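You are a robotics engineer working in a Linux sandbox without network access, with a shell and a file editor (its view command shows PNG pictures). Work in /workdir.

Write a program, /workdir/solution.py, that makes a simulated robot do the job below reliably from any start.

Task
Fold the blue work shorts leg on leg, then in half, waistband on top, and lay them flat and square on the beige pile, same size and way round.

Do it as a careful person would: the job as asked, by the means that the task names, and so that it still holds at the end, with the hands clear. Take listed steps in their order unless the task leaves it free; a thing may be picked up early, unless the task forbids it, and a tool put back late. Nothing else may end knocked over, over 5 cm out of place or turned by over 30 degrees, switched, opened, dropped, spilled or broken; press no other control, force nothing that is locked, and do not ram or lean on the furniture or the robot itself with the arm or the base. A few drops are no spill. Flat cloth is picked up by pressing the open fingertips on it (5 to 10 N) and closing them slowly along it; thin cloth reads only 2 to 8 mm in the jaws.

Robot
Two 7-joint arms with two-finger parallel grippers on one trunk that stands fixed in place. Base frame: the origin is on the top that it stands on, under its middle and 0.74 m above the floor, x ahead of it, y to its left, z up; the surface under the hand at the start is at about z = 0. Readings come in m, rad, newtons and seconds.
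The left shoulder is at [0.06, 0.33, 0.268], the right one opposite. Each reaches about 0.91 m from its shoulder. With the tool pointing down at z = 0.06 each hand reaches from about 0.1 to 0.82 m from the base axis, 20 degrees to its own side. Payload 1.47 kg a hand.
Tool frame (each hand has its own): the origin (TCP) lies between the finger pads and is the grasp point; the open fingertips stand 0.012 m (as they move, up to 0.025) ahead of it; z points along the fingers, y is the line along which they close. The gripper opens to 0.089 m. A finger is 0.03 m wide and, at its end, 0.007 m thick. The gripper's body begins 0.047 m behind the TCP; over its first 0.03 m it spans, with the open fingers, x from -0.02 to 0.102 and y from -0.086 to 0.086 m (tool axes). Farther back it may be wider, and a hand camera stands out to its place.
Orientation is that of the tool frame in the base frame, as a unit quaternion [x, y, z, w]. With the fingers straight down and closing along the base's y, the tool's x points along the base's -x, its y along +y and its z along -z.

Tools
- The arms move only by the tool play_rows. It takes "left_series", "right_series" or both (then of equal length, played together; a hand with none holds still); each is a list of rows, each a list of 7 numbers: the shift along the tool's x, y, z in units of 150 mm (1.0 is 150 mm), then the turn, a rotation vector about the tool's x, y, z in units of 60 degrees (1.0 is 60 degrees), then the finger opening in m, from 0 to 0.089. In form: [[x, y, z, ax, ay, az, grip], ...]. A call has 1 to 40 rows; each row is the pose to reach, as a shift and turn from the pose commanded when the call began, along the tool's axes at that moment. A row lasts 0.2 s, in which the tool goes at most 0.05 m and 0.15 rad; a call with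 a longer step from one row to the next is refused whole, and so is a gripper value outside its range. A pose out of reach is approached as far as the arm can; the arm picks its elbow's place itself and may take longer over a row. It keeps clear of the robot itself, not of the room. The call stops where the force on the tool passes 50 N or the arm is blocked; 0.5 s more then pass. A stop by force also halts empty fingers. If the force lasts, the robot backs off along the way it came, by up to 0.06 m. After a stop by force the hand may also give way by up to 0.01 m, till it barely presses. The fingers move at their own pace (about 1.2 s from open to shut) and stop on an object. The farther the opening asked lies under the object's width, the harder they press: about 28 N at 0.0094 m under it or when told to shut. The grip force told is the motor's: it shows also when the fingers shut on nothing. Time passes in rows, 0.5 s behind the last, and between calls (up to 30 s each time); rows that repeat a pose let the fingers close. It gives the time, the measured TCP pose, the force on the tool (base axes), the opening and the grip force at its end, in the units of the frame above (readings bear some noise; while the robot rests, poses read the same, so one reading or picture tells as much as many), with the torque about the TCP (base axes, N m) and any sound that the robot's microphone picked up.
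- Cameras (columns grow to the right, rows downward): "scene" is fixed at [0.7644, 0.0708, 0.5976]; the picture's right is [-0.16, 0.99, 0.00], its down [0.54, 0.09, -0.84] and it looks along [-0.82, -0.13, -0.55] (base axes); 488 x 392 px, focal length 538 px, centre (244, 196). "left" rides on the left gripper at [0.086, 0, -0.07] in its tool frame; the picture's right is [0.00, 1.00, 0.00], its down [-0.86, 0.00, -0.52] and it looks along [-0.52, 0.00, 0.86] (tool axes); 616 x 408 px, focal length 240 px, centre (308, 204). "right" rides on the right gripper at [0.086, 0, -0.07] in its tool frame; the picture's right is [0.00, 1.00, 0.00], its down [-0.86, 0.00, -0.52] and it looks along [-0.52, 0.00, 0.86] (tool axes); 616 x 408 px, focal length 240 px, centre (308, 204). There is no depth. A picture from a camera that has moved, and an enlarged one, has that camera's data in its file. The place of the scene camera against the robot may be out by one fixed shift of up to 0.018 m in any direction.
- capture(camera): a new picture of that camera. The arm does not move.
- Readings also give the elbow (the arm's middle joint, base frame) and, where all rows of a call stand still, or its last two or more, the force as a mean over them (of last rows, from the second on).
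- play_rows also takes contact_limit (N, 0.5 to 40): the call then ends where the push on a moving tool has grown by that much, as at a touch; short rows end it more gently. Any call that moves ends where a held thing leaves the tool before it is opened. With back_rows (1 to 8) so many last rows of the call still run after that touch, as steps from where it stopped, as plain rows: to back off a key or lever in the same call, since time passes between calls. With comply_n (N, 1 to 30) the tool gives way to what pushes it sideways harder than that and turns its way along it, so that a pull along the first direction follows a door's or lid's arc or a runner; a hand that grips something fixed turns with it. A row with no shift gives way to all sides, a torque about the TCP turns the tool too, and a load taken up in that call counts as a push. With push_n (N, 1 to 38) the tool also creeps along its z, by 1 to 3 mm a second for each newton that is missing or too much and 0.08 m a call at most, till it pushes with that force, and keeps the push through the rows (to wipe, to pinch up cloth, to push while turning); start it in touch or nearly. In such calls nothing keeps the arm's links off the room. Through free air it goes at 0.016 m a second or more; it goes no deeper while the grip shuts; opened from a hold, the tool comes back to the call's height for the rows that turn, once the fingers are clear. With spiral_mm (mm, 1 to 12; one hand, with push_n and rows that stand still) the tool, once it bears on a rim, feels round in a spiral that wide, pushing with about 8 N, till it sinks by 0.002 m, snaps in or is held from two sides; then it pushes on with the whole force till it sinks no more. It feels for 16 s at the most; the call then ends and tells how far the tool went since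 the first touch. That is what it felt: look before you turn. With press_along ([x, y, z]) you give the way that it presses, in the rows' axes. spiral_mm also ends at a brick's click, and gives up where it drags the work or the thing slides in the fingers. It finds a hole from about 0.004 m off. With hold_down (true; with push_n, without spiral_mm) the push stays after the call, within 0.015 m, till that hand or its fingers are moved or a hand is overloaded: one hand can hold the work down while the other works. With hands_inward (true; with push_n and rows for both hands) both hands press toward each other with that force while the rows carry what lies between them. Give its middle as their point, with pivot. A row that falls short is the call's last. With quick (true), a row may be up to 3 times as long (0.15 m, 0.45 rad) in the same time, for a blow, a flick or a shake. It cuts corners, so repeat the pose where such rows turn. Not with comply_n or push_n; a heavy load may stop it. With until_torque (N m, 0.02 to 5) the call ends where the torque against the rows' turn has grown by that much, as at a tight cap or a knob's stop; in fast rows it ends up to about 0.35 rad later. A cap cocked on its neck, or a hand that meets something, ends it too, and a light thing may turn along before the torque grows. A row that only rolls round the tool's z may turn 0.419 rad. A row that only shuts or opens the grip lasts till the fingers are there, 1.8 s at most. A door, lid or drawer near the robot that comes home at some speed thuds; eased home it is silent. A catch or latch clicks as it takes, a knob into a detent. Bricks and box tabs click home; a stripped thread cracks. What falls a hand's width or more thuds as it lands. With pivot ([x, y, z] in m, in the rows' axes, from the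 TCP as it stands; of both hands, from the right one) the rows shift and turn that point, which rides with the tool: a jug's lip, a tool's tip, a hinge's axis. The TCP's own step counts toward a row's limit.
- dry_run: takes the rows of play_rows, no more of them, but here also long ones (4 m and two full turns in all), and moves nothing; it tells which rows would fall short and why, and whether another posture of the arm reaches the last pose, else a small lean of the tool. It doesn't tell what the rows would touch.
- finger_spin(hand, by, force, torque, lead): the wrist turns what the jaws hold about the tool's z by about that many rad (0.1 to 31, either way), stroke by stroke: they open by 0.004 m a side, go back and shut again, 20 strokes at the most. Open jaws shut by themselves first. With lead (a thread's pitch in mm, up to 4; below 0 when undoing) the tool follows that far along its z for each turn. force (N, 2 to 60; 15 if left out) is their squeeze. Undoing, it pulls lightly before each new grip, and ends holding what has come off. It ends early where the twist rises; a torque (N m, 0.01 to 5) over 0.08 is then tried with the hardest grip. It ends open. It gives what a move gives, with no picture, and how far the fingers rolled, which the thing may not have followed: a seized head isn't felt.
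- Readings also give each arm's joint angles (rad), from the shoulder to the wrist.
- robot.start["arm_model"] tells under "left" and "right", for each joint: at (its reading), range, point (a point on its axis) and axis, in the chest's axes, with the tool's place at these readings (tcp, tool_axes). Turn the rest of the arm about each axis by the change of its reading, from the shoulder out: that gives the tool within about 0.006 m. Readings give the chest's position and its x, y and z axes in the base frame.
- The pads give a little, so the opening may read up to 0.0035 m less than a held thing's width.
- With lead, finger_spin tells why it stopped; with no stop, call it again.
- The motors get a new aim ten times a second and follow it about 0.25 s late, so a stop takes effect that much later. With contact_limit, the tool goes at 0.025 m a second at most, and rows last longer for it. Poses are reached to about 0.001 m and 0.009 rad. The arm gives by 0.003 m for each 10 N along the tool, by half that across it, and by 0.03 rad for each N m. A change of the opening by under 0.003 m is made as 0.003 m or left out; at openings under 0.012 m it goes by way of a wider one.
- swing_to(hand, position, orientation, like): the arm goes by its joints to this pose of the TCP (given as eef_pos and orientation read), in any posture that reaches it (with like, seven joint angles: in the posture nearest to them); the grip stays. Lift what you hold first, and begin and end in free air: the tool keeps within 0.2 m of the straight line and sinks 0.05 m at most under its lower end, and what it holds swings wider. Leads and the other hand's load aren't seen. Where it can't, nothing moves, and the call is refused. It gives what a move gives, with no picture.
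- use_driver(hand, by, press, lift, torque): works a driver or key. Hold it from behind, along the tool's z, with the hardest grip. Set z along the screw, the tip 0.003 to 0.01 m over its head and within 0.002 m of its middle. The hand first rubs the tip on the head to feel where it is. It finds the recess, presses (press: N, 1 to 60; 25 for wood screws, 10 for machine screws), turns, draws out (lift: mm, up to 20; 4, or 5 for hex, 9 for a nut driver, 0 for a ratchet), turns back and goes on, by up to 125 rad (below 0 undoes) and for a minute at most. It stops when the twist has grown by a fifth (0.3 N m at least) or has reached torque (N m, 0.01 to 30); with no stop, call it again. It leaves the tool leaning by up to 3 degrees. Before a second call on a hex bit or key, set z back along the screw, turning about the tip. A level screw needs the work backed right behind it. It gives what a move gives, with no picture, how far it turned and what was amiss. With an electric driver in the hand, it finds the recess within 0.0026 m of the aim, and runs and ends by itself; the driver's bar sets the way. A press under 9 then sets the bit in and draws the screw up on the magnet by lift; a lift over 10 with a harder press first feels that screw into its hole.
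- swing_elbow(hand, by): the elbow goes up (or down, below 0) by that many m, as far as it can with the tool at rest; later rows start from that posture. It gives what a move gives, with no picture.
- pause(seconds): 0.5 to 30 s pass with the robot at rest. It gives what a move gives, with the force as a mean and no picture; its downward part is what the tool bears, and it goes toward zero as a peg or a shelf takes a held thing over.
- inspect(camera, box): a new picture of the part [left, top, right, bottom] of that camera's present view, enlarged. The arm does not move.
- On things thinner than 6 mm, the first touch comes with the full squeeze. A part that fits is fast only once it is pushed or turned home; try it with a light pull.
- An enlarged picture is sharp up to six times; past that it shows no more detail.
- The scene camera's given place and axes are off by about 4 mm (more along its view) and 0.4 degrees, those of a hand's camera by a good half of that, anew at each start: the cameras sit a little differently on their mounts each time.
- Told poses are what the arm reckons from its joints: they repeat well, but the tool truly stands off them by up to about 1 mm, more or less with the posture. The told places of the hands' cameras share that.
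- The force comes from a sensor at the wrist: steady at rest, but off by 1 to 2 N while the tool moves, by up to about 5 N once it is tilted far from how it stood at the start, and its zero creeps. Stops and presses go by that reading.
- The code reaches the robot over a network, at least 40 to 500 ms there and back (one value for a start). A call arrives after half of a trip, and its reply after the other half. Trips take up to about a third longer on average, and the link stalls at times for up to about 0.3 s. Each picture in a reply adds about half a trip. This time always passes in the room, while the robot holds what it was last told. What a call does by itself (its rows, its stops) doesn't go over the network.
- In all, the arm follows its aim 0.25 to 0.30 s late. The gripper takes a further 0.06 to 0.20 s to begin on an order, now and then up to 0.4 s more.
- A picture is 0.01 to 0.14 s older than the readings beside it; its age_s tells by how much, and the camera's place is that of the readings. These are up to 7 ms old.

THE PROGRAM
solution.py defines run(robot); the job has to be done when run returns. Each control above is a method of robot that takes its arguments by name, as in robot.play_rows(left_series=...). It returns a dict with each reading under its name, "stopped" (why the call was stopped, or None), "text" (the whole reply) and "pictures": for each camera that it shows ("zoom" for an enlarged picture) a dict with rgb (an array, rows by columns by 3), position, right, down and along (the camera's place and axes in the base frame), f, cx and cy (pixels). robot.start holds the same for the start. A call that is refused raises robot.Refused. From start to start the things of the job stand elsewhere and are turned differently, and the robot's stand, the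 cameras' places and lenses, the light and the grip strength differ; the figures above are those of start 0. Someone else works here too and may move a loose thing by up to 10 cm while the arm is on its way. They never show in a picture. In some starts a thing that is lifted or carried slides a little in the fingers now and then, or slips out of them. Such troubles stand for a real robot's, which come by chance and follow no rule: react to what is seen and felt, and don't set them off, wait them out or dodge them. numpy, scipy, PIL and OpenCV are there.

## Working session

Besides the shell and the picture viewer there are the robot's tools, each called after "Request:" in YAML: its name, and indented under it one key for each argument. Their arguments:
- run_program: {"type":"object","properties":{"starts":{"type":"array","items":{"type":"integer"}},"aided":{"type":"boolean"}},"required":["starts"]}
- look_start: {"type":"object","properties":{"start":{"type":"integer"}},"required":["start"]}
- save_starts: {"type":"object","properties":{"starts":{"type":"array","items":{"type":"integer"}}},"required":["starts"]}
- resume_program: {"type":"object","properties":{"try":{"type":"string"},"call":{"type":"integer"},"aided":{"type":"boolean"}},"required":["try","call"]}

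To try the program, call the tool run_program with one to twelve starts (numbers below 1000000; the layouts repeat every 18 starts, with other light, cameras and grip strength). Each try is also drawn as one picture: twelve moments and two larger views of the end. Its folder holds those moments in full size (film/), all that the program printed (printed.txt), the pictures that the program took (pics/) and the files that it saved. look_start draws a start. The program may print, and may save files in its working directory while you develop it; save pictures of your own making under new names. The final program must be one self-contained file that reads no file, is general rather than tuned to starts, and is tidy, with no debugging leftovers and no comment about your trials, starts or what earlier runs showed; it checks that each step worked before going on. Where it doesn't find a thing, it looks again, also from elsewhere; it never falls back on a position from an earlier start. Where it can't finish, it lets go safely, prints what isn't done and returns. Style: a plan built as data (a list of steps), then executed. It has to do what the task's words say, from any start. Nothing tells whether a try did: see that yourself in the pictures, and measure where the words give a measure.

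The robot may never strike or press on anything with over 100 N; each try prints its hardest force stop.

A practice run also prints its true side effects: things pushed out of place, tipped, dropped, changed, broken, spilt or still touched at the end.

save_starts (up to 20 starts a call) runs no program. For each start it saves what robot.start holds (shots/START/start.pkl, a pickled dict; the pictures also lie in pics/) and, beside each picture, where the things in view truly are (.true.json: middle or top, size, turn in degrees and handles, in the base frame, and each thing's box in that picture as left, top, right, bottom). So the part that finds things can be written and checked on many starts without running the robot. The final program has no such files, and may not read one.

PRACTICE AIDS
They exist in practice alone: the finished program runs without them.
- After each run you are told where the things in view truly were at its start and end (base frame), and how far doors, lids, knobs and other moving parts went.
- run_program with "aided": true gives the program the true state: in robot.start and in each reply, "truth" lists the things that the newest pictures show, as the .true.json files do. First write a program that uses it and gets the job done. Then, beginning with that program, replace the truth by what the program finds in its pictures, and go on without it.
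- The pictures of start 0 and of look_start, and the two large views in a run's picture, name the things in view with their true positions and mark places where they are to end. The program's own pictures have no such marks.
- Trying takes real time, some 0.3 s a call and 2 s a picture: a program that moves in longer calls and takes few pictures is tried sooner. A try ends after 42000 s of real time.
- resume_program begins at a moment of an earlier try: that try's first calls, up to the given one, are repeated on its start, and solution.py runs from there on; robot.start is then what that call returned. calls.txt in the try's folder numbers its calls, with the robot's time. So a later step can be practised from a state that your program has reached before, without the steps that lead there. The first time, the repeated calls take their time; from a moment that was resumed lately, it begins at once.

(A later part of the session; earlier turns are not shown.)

View /tmp/m1.png

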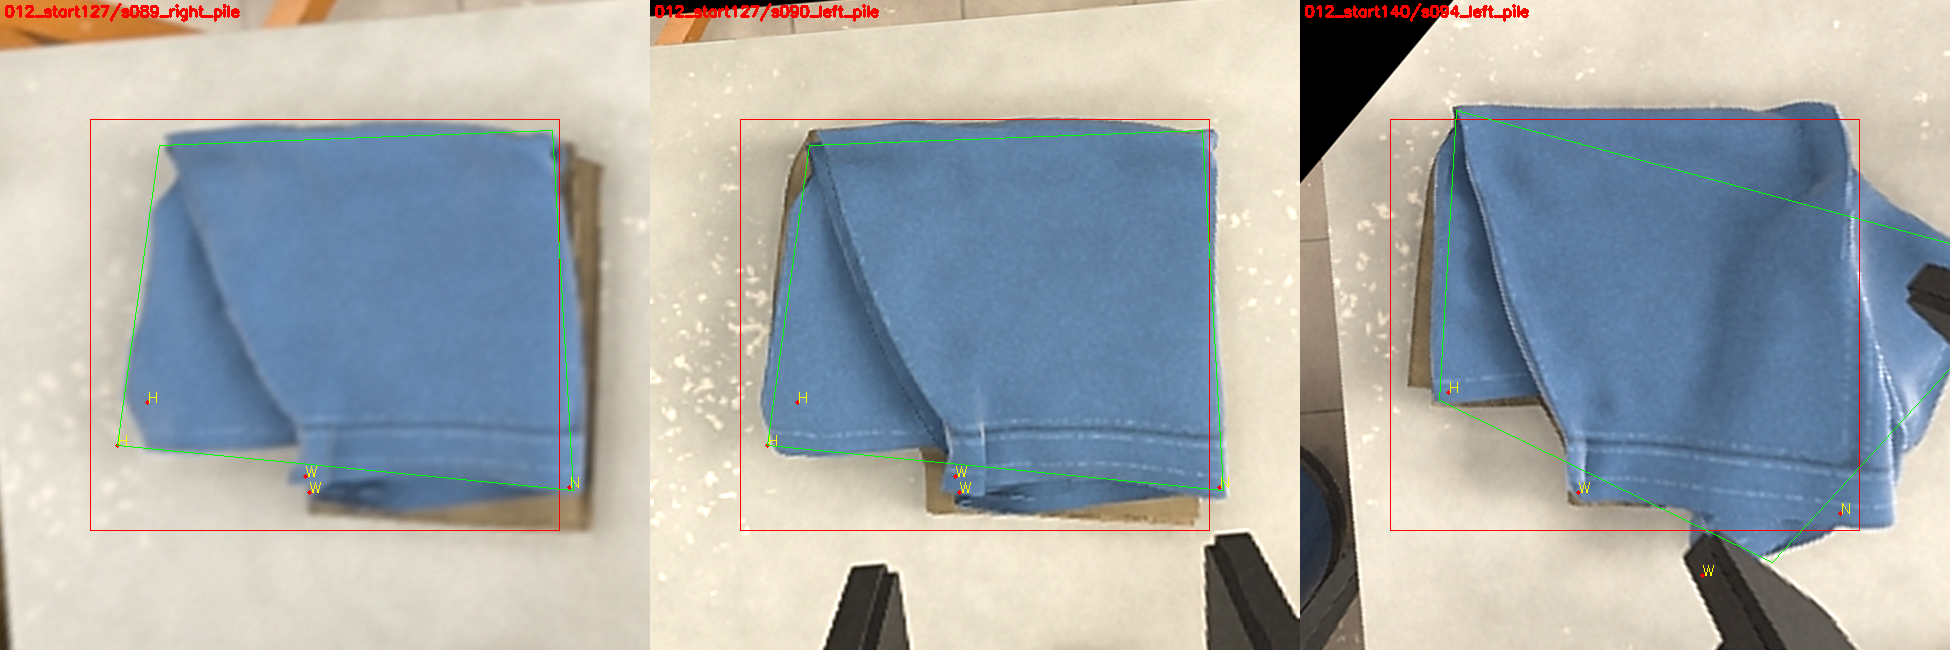

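View /tmp/m.png

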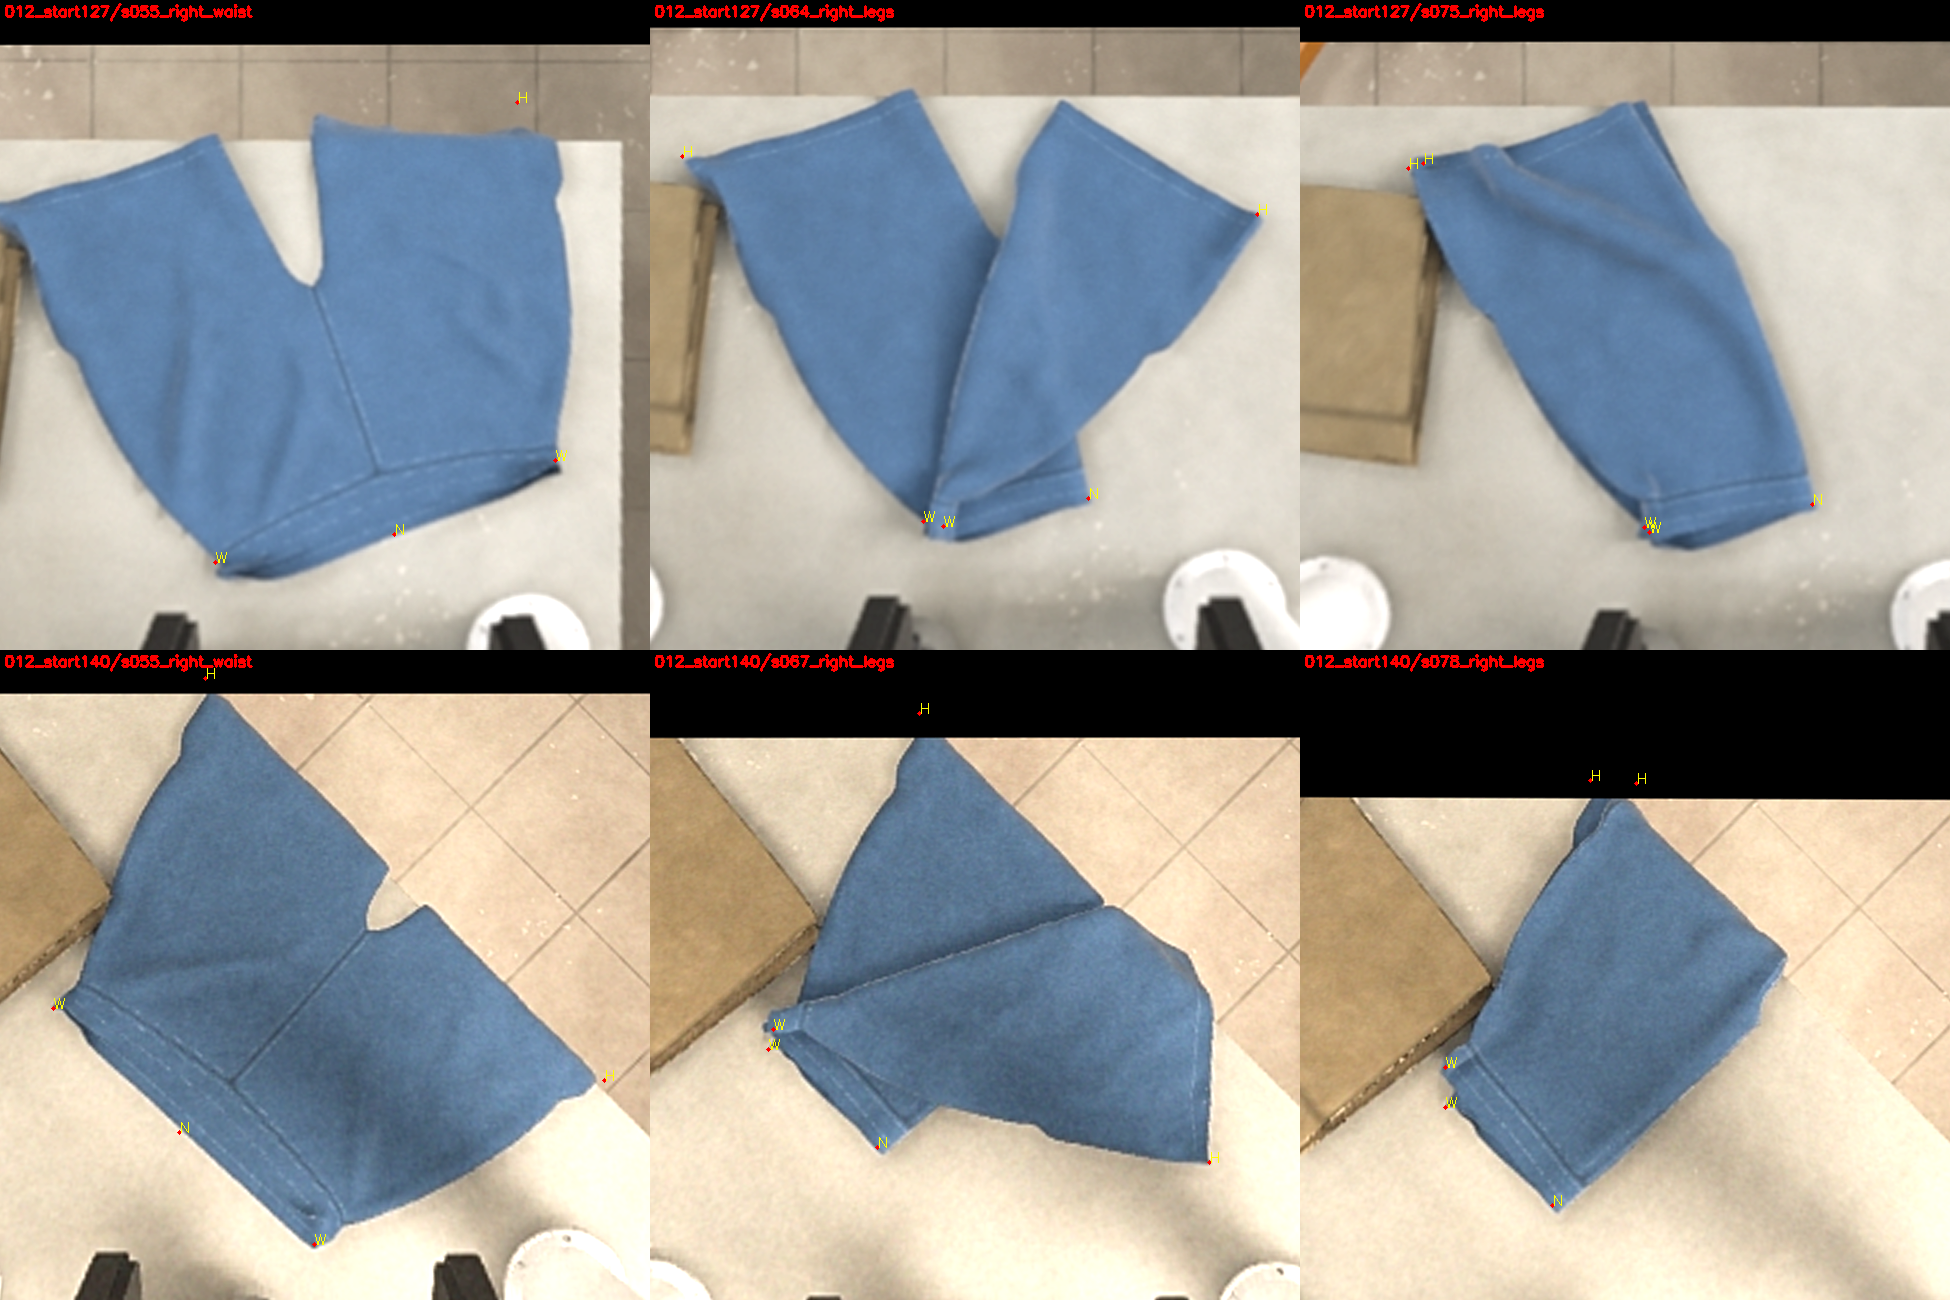

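View /workdir/runs/012_start127/film.png

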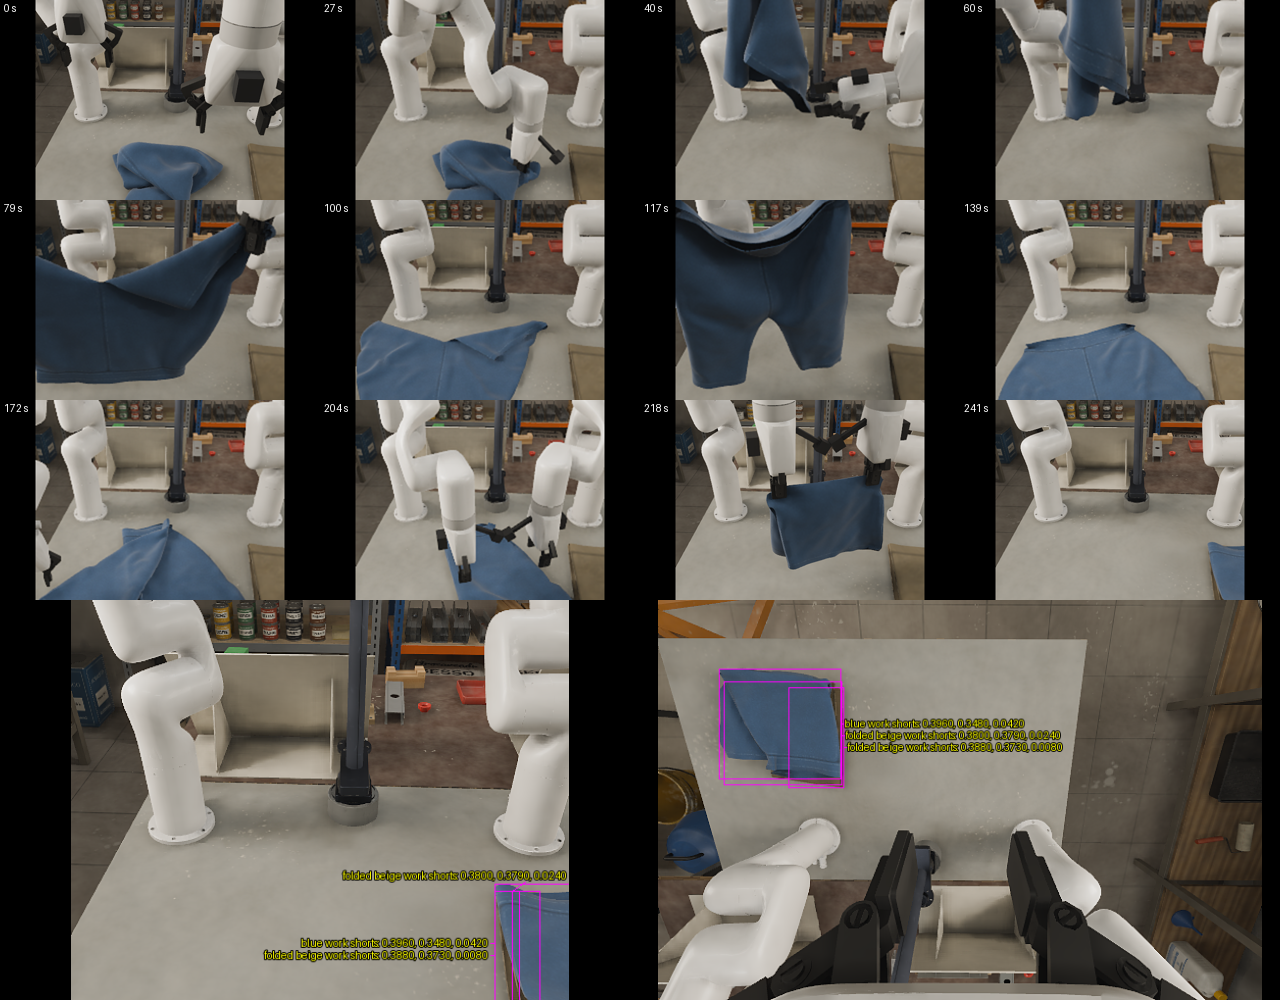

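```bash
cd /workdir; ls; ls dev; wc -l dev/*.py; cat dev/core.py
```

```text
dev
pics
runs
shots
solution.py
start0
__pycache__
base.py
cmd
core.py
dbg.py
exp.py
idle
job.py
kin.py
live.py
mockrun.py
mont.py
old
prim.py
see.py
send
tops.py
variants.py
waitall
zoom.py
  152 dev/base.py
  249 dev/core.py
   35 dev/dbg.py
   34 dev/exp.py
  467 dev/job.py
   69 dev/kin.py
   30 dev/live.py
   57 dev/mockrun.py
   18 dev/mont.py
  111 dev/prim.py
  190 dev/see.py
   26 dev/tops.py
    7 dev/variants.py
   27 dev/zoom.py
 1472 total
import math
from contextlib import suppress

import cv2
import numpy as np
from scipy import ndimage as ndi
from scipy.optimize import least_squares
from scipy.spatial.transform import Rotation as Rot

HANDS = ("left", "right")
OTHER = {"left": "right", "right": "left"}
SIDE = {"left": 1.0, "right": -1.0}
OPEN = 0.089
DOWN = np.diag([-1.0, 1.0, -1.0])
MAST = np.array([-0.02, 0.0])
HEADROOM = 0.6


class Trouble(Exception):
    """A step did not work out."""


def unit(v):
    v = np.asarray(v, float)
    return v / max(np.linalg.norm(v), 1e-9)


def wrap(angle):
    return (angle + math.pi) % (2 * math.pi) - math.pi


def heading(v):
    return math.atan2(v[1], v[0])


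def toward(angle):
    return np.array([math.cos(angle), math.sin(angle)])


def left_of(v):
    return np.array([-v[1], v[0]])


def matrix(pose):
    """Tool axes of a pose [x, y, z, lean_x, lean_y, yaw].

    The fingers point down, leant by |lean| toward (lean_x, lean_y); yaw is the heading of the camera's side."""
    swing = Rot.from_rotvec([pose[4], -pose[3], 0.0])
    return (swing * Rot.from_rotvec([0.0, 0.0, pose[5] + math.pi])).as_matrix() @ DOWN


def as_pose(position, axes, near_yaw):
    z = axes[:, 2]
    lean = unit(z[:2]) * math.acos(np.clip(-z[2], -1, 1))
    x = Rot.from_rotvec([-lean[1], lean[0], 0.0]).apply(axes[:, 0])
    return np.r_[position, lean, near_yaw + wrap(heading(x) - near_yaw)]


class Arm:
    """One arm's kinematics, from the model that the robot gives at the start."""

    def __init__(self, start, hand):
        model, chest = start["arm_model"][hand], np.array(start["chest position"])
        self.at, self.range = np.array(model["at"]), np.array(model["range"])
        self.points = np.array(model["point"]) + chest
        self.axes = np.array([unit(a) for a in model["axis"]])
        self.tcp = np.array(model["tcp"]) + chest
        self.tool = Rot.from_matrix(np.array(model["tool_axes"]).T).as_matrix()
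        self.shoulder = self.points[0]

    def forward(self, q):
        turns = Rot.from_rotvec(self.axes * (q - self.at)[:, None]).as_matrix()
        R, t, points, axes = np.eye(3), np.zeros(3), [], []
        for turn, point, axis in zip(turns, self.points, self.axes):
            points.append(R @ point + t)
            axes.append(R @ axis)
            t = R @ (point - turn @ point) + t
            R = R @ turn
        return R @ self.tcp + t, R @ self.tool, np.array(points), np.array(axes)

    def swivel(self, q):
        """Angle of the elbow round the line from shoulder to wrist: 0 on top, positive to the arm's left."""
        points = self.forward(q)[2]
        line = unit(points[4] - points[0])
        left = unit(np.r_[left_of(line), 0.0])
        elbow = points[3] - points[0]
        return math.atan2(elbow @ left, elbow @ np.cross(line, left))

    def solve(self, q, pose, swivel=None, rounds=40):
        """Joint angles for a pose, going from q by the least joint motion; also what is left of the error."""
        axes_wanted = matrix(pose)
        for _ in range(rounds):
            tcp, tool, points, axes = self.forward(q)
            error = np.r_[pose[:3] - tcp, 0.3 * Rot.from_matrix(axes_wanted @ tool.T).as_rotvec()]
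            J = np.r_[np.cross(axes, tcp - points).T, 0.3 * axes.T]
            if swivel is not None:
                now = self.swivel(q)
                J = np.r_[J, [[0.1 * (self.swivel(q + 1e-3 * e) - now) / 1e-3 for e in np.eye(7)]]]
                error = np.r_[error, 0.1 * (swivel - now)]
            if np.linalg.norm(error) < 5e-4:
                break
            step = J.T @ np.linalg.solve(J @ J.T + 1e-4 * np.eye(len(J)), error)
            q = np.clip(q + step * min(1.0, 0.3 / abs(step).max()), *self.range.T)
        return q, np.linalg.norm(error)

    def links(self, q):
        """Points along the arm from the shoulder to the TCP."""
        tcp, _, p, _ = self.forward(q)
        chain = np.array([p[0], p[2], p[3], p[4], p[6], tcp])
        return np.concatenate([np.linspace(a, b, 7) for a, b in zip(chain, chain[1:])])

    def bearing(self, point):
        return heading(np.asarray(point)[:2] - self.shoulder[:2])

    def pose(self, point, yaw=None):
        """Fingers down at a point, leant toward or away from the shoulder only as far as reach needs."""
        bearing = self.bearing(point)
        out, up = np.linalg.norm(np.asarray(point)[:2] - self.shoulder[:2]), point[2] - self.shoulder[2]
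        leans = np.radians(np.arange(-40, 110, 0.5))
        wrist = np.hypot(out - 0.247 * np.sin(leans) - 0.076 * np.cos(leans),
                         up + 0.247 * np.cos(leans) - 0.076 * np.sin(leans))
        miss = np.maximum(np.maximum(0.175 - wrist, wrist - 0.61), 0)
        lean = leans[np.argmin(1000 * miss + abs(leans))]
        return np.r_[point, lean * toward(bearing), bearing if yaw is None else bearing + wrap(yaw - bearing)]


class Rig:
    """Both arms: paths as lists of poses, grips and pictures."""

    def __init__(self, robot):
        self.robot, self.reading = robot, robot.start
        self.arm = {h: Arm(robot.start, h) for h in HANDS}
        self.grip = {h: OPEN for h in HANDS}
        self.fence = {h: (np.array([0.0, SIDE[h]]), abs(self.arm[h].shoulder[1])) for h in HANDS}
        self.yaw = {h: self.arm[h].bearing(self.read(h, "eef_pos")) for h in HANDS}

    def read(self, hand, key):
        return np.array(self.reading[f"{hand}_{key}"], float)

    def where(self, hand):
        axes = Rot.from_quat(self.read(hand, "orientation")).as_matrix()
        return as_pose(self.read(hand, "eef_pos"), axes, self.yaw[hand])

    def picture(self, camera):
        return self.robot.capture(camera=camera)["pictures"][camera]

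    def play(self, poses, grips=None, **options):
        """Plays one pose a row for each hand named."""
        count = len(next(iter(poses.values())))
        still = grips is not None
        grips = grips or {h: [self.grip[h]] * count for h in poses}
        first = 0
        while first < count:
            last = min(first + 40, count)
            if not still:
                for hand in poses:
                    last = first + self.set_elbow(hand, poses[hand][first:last])
            series = {}
            for hand, path in poses.items():
                base = self.where(hand)
                axes = matrix(base)
                series[hand + "_series"] = [
                    np.r_[axes.T @ (p[:3] - base[:3]) / 0.15,
                          Rot.from_matrix(axes.T @ matrix(p)).as_rotvec() / math.radians(60), width].tolist()
                    for p, width in zip(path[first:last], grips[hand][first:last])]
                self.yaw[hand], self.grip[hand] = path[last - 1][5], grips[hand][last - 1]
            self.reading = self.robot.play_rows(**series, **options)
            if self.reading["stopped"]:
                raise Trouble(self.reading["stopped"])
            first = last

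    def strain(self, hand, q, path):
        """For each pose of a path followed from q: by how much the arm comes too near the mast, the table or
        what overhangs the table's end, or misses the pose."""
        arm, strains = self.arm[hand], []
        for pose in path:
            q, error = arm.solve(q, pose, rounds=8)
            links, swivel = arm.links(q), arm.swivel(q)
            faults = [error - 0.003, 0.095 - np.linalg.norm(links[:, :2] - MAST, axis=1).min(), 0.05 * (abs(swivel) - 1.3),
                      0.02 * (abs(q[2]) - (2.2 if hand in self.fence else 1.5))]
            if hand in self.fence:
                normal, limit = self.fence[hand]
                room = np.hypot(np.maximum(limit - links[:, :2] @ normal, 0), np.maximum(HEADROOM - links[:, 2], 0))
                faults += [3 * (0.07 - room.min()), 0.1 * (SIDE[hand] * swivel + 0.12)]
            strains.append(np.maximum(faults, 0).sum())
        return np.array(strains)

    def set_elbow(self, hand, path):
        """Raises or lowers the elbow if the path needs it; gives the number of rows for which that will do."""
        arm, q, here = self.arm[hand], self.read(hand, "joint angles"), self.where(hand)
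        strains, postures = [self.strain(hand, q, [here, *path])], [q]
        if strains[0].max() < 0.008:
            return len(path)
        for swivel in np.sign(arm.swivel(q)) * np.array([0.5, 0.3, 0.7, 0.15, 0.03, 0.9, 1.1]):
            postures.append(arm.solve(q, here, swivel)[0])
            strains.append(self.strain(hand, postures[-1], [here, *path]))
        strains = np.array(strains)
        excess = np.c_[strains - strains[:, 0].min(), np.ones(len(strains))] > 0.015
        rows = excess.argmax(1) - 1
        best = np.argmax(rows - strains.sum(1) + 0.05 * (np.arange(len(rows)) == 0))
        rise = arm.forward(postures[best])[2][3, 2] - arm.forward(q)[2][3, 2]
        if abs(rise) > 0.004:
            self.reading = self.robot.swing_elbow(hand=hand, by=float(rise))
        return max(rows[best], min(5, len(path)))

    def move(self, ways, speed=0.2, ease=False, **options):
        """Goes through the given poses (as many for each hand) at up to speed m/s."""
        knots = {h: np.array([self.where(h), *way]) for h, way in ways.items()}
        steps = [np.diff(k, axis=0) for k in knots.values()]
        length = np.max([np.maximum(np.linalg.norm(s[:, :3], axis=1), np.linalg.norm(s[:, 3:], axis=1) / 3.1)
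                         for s in steps], axis=0)
        rows = np.maximum(length / (0.2 * speed), 1e-3)
        marks = np.r_[0, np.cumsum(rows if ease else np.ceil(rows))]
        if ease:
            count = math.ceil(marks[-1]) + 2
            pace = np.minimum(np.minimum(np.arange(1, count + 1), np.arange(count, 0, -1)), 3.0)
            ticks = np.cumsum(pace) / pace.sum() * marks[-1]
        else:
            ticks = np.arange(1, marks[-1] + 1)
        if speed > 0.22:
            options["quick"] = True
        self.play({h: np.array([np.interp(ticks, marks, column) for column in k.T]).T for h, k in knots.items()}, **options)

    def set_grips(self, widths):
        self.play({h: [self.where(h)] for h in widths}, {h: [w] for h, w in widths.items()})

    def swing(self, hand, pose, swivel=None):
        """Goes to a pose by the joints, into the upright posture with the elbow at the given swivel."""
        arm = self.arm[hand]
        if swivel is None:
            swivel = -0.58 * SIDE[hand] if hand in self.fence else 0.0
        seed = np.array([-SIDE[hand] * arm.bearing(pose), -0.2, 0.0, 2.1, 0.0, 1.2, 0.0])
        q = arm.solve(seed, arm.pose(pose[:3]), 0.0)[0]
        for share in (0.33, 0.67, 1.0):
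            q = arm.solve(q, share * pose + (1 - share) * arm.pose(pose[:3]), share * swivel)[0]
        self.reading = self.robot.swing_to(hand=hand, position=pose[:3].tolist(), like=q.tolist(),
                                           orientation=Rot.from_matrix(matrix(pose)).as_quat().tolist())
        self.yaw[hand] = pose[5]

    def swing_both(self, goals):
        """Swings the hands to their poses one after the other, and goes straight where no such way is found."""
        waiting = {h: p for h, p in goals.items() if np.linalg.norm(p - self.where(h)) > 0.03}
        for hand in 2 * list(waiting):
            if hand in waiting:
                with suppress(self.robot.Refused):
                    self.swing(hand, waiting[hand])
                    del waiting[hand]
        if waiting:
            self.move({h: [p] for h, p in waiting.items()}, 0.3)
```

```bash
cd /workdir; cat dev/see.py
```

```text
from core import *

CELL = 0.0025
GRID = np.stack(np.meshgrid(np.arange(-0.2, 0.9, CELL), np.arange(-0.9, 0.9, CELL), indexing="ij"), -1)
PILE_TOP = 0.032
SEAM = np.array([(0, 0.187), (0.04, 0.187), (0.10, 0.217), (0.16, 0.244), (0.22, 0.263), (0.28, 0.275), (0.465, 0.295)])
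LENGTH, CROTCH, FOLD = 0.47, 0.29, 0.267
HIPS = np.r_[SEAM[4::-1], SEAM[:5] * [1, -1]]
STRIP = np.r_[SEAM[5::-1], [(0, 0), (CROTCH - 0.03, 0)]]
FOLDED = np.array([(0, 0), (FOLD, 0), (FOLD, 0.275), (0.075, 0.29), (0.075, 0.205), (0.04, 0.187), (0, 0.187), (0, 0)])
POSTS = [((0.06, 0.33), 0.07), ((0.06, -0.33), 0.07), (MAST, 0.05)]


def project(picture, points):
    offset = points - np.array(picture["position"])
    depth = np.maximum(offset @ np.array(picture["along"]), 1e-3)
    return np.stack([picture["cx"] - 0.5 + picture["f"] * (offset @ np.array(picture["right"])) / depth,
                     picture["cy"] - 0.5 + picture["f"] * (offset @ np.array(picture["down"])) / depth], -1)


def colours(picture):
    """Warmth (log of red over blue, which shade hardly changes) and brightness of each pixel."""
    rgb = cv2.GaussianBlur(np.asarray(picture["rgb"], np.float32), (0, 0), 0.7) + 4
    return np.log(rgb[..., 0] / rgb[..., 2]), rgb.max(-1)


def from_above(picture, image, height):
    """An image resampled on GRID in the level plane at that height; NaN where it is not in view."""
    pixels = project(picture, np.dstack([GRID, np.full(GRID.shape[:2], height)])).astype(np.float32)
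    return cv2.remap(image.astype(np.float32), pixels, None, cv2.INTER_LINEAR, borderValue=math.nan)


def table_tone(picture):
    """Warmth and brightness of the bare table: the commonest bright tone just in front of the robot."""
    near = (abs(GRID[..., 0] - 0.33) < 0.2) & (abs(GRID[..., 1]) < 0.42)
    warmth, light = (from_above(picture, image, 0.0)[near] for image in colours(picture))
    bright = light > 0.7 * np.nanpercentile(light, 90)
    counts, edges = np.histogram(warmth[bright], np.arange(-0.35, 0.35, 0.005))
    tone = edges[np.argmax(ndi.gaussian_filter1d(counts.astype(float), 2))] + 0.0025
    return tone, np.median(light[bright & (abs(warmth - tone) < 0.03)])


def blueness(picture, tone):
    """1 on blue cloth and 0 elsewhere."""
    warmth, light = colours(picture)
    core = ndi.binary_opening((warmth < tone[0] - 0.42) & (light > 0.1 * tone[1]), np.ones((2, 2)))
    return ndi.binary_dilation(core, iterations=2) & (warmth < tone[0] - 0.25)


def largest(mask):
    labels, count = ndi.label(mask)
    return labels == 1 + np.argmax(np.bincount(labels.ravel())[1:]) if count else mask


def silhouette(picture, tone):
    """For each pixel: 1 on the hanging cloth, -1 beside it, and 0 where the camera's own fingers may hide it."""
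    warmth, light = colours(picture)
    blue = ndi.binary_opening(ndi.binary_closing(warmth < tone[0] - 0.25, iterations=1), iterations=2)
    blue = ndi.binary_propagation(ndi.binary_opening(blue & (warmth < tone[0] - 0.42), iterations=4), mask=blue)
    blue = ndi.binary_dilation(ndi.binary_fill_holes(ndi.binary_closing(blue, iterations=3)), iterations=2)
    hidden = light < 0.35 * tone[1]
    hidden[:int(picture["cy"] + 0.08 * picture["f"])] = False
    hidden = ndi.binary_dilation(ndi.binary_opening(hidden & ~blue, iterations=2), iterations=5)
    return np.where(blue, 1, np.where(hidden, 0, -1))


class Box:
    """A rectangle on the table plane: its middle, its first axis and its size along and across that axis."""

    def __init__(self, middle, axis, size):
        self.middle, self.axis, self.size = np.array(middle), np.array(axis), np.array(size)

    def local(self, points):
        return (np.asarray(points)[..., :2] - self.middle) @ np.array([self.axis, left_of(self.axis)]).T

    def inside(self, points):
        """How far points are inside the rectangle (negative outside)."""
        return (self.size / 2 - abs(self.local(points))).min(-1)


def find_table(pictures, tones):
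    """The rectangle along whose sides the table's tone ends most sharply."""
    step, reach = 0.0075, 1.05
    bins = np.arange(-reach, reach, step)
    views = []
    for hand, picture in pictures.items():
        warmth, light = (ndi.gaussian_filter(from_above(picture, image, 0.0), 1.5) for image in colours(picture))
        warmth, light = warmth - tones[hand][0], np.log(light / tones[hand][1])
        views.append((warmth / 0.04 - light / 0.2, (abs(warmth) < 0.1) & (light > -0.6) & (SIDE[hand] * GRID[..., 1] > 0)))
    best = (-np.inf, None)
    for angle in np.radians(np.arange(-45, 45, 1.0)):
        axes = np.array([toward(angle), left_of(toward(angle))])
        cells = ((np.stack(np.meshgrid(bins, bins, indexing="ij"), -1) @ axes - GRID[0, 0]) / CELL).astype(np.float32)
        edges = np.zeros((2, 2, len(bins), len(bins)))
        for floorness, tablelike in views:
            f, ok = (cv2.remap(m.astype(np.float32), cells[..., 1], cells[..., 0], cv2.INTER_NEAREST) for m in (floorness, tablelike))
            for k in (0, 1):
                for end, out in enumerate((-1, 1)):
                    rise = np.nan_to_num(np.roll(f, -out, k) - np.roll(f, out, k))
                    edge = np.clip(rise - 0.3, 0, 1) * np.roll(ok, out, k) * np.roll(ok, 4 * out, k) * np.roll(ok, 8 * out, k)
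                    edges[k, end] += edge.T if k else edge
        seed = np.searchsorted(bins, axes @ [0.25, 0.0])
        spans = [[c - 25, c + 25] for c in seed]
        scores = np.zeros((2, 2))
        for k in (0, 1, 0, 1):
            lines = edges[k][..., slice(*spans[1 - k])].sum(-1)
            spans[k] = [np.argmax(lines[0, :seed[k] - 20]), seed[k] + 20 + np.argmax(lines[1, seed[k] + 20:])]
            scores[k] = lines[[0, 1], spans[k]]
        if scores.sum() > best[0]:
            ends = bins[np.array(spans)]
            best = (scores.sum(), Box(ends.mean(1) @ axes, axes[0], ends[:, 1] - ends[:, 0]))
    return best[1]


def cloth_mask(picture, tone, table, height):
    mask = (from_above(picture, blueness(picture, tone), height) > 0.5) & (table.inside(GRID) > 0.004)
    return ndi.binary_fill_holes(largest(mask))


def pile_mask(picture, tone, table):
    warmth, light = (from_above(picture, image, PILE_TOP - 0.006) for image in colours(picture))
    mask = (warmth > tone[0] + 0.17) & (light > 0.25 * tone[1]) & (table.inside(GRID) > 0.01)
    return ndi.binary_fill_holes(largest(ndi.binary_opening(mask, iterations=3)))


def depth_map(mask):
    """How far each cell of GRID is inside a mask (negative outside)."""
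    return CELL * np.where(mask, ndi.distance_transform_edt(mask) - 0.5, 0.5 - ndi.distance_transform_edt(~mask))


def lookup(image, points):
    return ndi.map_coordinates(image, np.moveaxis((points - GRID[0, 0]) / CELL, -1, 0), order=1, mode="nearest")


def trace(corners, step=0.015):
    """Evenly spaced points along a polyline."""
    corners = np.asarray(corners, float)
    marks = np.r_[0, np.cumsum(np.linalg.norm(np.diff(corners, axis=0), axis=1))]
    ticks = np.linspace(0, marks[-1], round(marks[-1] / step) + 1)
    return np.array([np.interp(ticks, marks, column) for column in corners.T]).T


def fill(polygon, step=0.025):
    """Evenly spaced points inside a polygon."""
    low, high = polygon.min(0), polygon.max(0)
    points = np.stack(np.meshgrid(*(np.arange(a + step / 2, b, step) for a, b in zip(low, high))), -1).reshape(-1, 2)
    return points[[cv2.pointPolygonTest(polygon.astype(np.float32), tuple(map(float, p)), False) >= 0 for p in points]]


class Frame:
    """Where a pair of shorts lies: the middle of the waist edge, the way to the hems, and to which side of that
    way (+1: left) the second coordinate counts."""

    def __init__(self, origin, angle, side=1.0):
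        self.origin, self.angle, self.side = np.asarray(origin, float), angle, side
        self.axis = toward(angle)
        self.across = side * left_of(self.axis)

    def at(self, local):
        return self.origin + np.asarray(local) @ np.array([self.axis, self.across])

    def local(self, points):
        return (np.asarray(points)[..., :2] - self.origin) @ np.array([self.axis, self.across]).T


def fit_outline(mask, outline, sides=(1.0,), near=None):
    """The Frame in which an outline best follows the rim of a mask, and the mean distance between the two."""
    if mask.sum() < 100:
        return None, np.inf
    depth, line, body = depth_map(mask), trace(outline), fill(outline, 0.06)

    def misfits(frame):
        return np.r_[lookup(depth, frame.at(line)), np.minimum(lookup(depth, frame.at(body)), 0)]

    origins = GRID[(depth > 0) & (depth < CELL)][::3, None]
    angles = np.radians(np.arange(0, 360, 6))
    if near:
        origins = origins[np.argsort(np.linalg.norm(origins[:, 0] - near.origin, axis=1))[:30]]
        angles = near.angle + np.radians(np.arange(-18, 19, 6))
    guesses = []
    for side in sides:
        for angle in angles:
            turned = Frame(np.zeros(2), angle, side)
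            costs = (np.minimum(abs(lookup(depth, origins + turned.at(line[::2]))), 0.03).mean(1)
                     + np.clip(-lookup(depth, origins + turned.at(body)), 0, 0.03).mean(1))
            guesses.append((costs.min(), np.r_[origins[costs.argmin(), 0], angle], side))
    _, guess, side = min(guesses, key=lambda g: g[0])
    x = least_squares(lambda x: misfits(Frame(x[:2], x[2], side)), guess, loss="soft_l1", f_scale=0.004, x_scale=[1, 1, 5]).x
    frame = Frame(x[:2], wrap(x[2]), side)
    return frame, abs(misfits(frame)).sum() / len(line)
```

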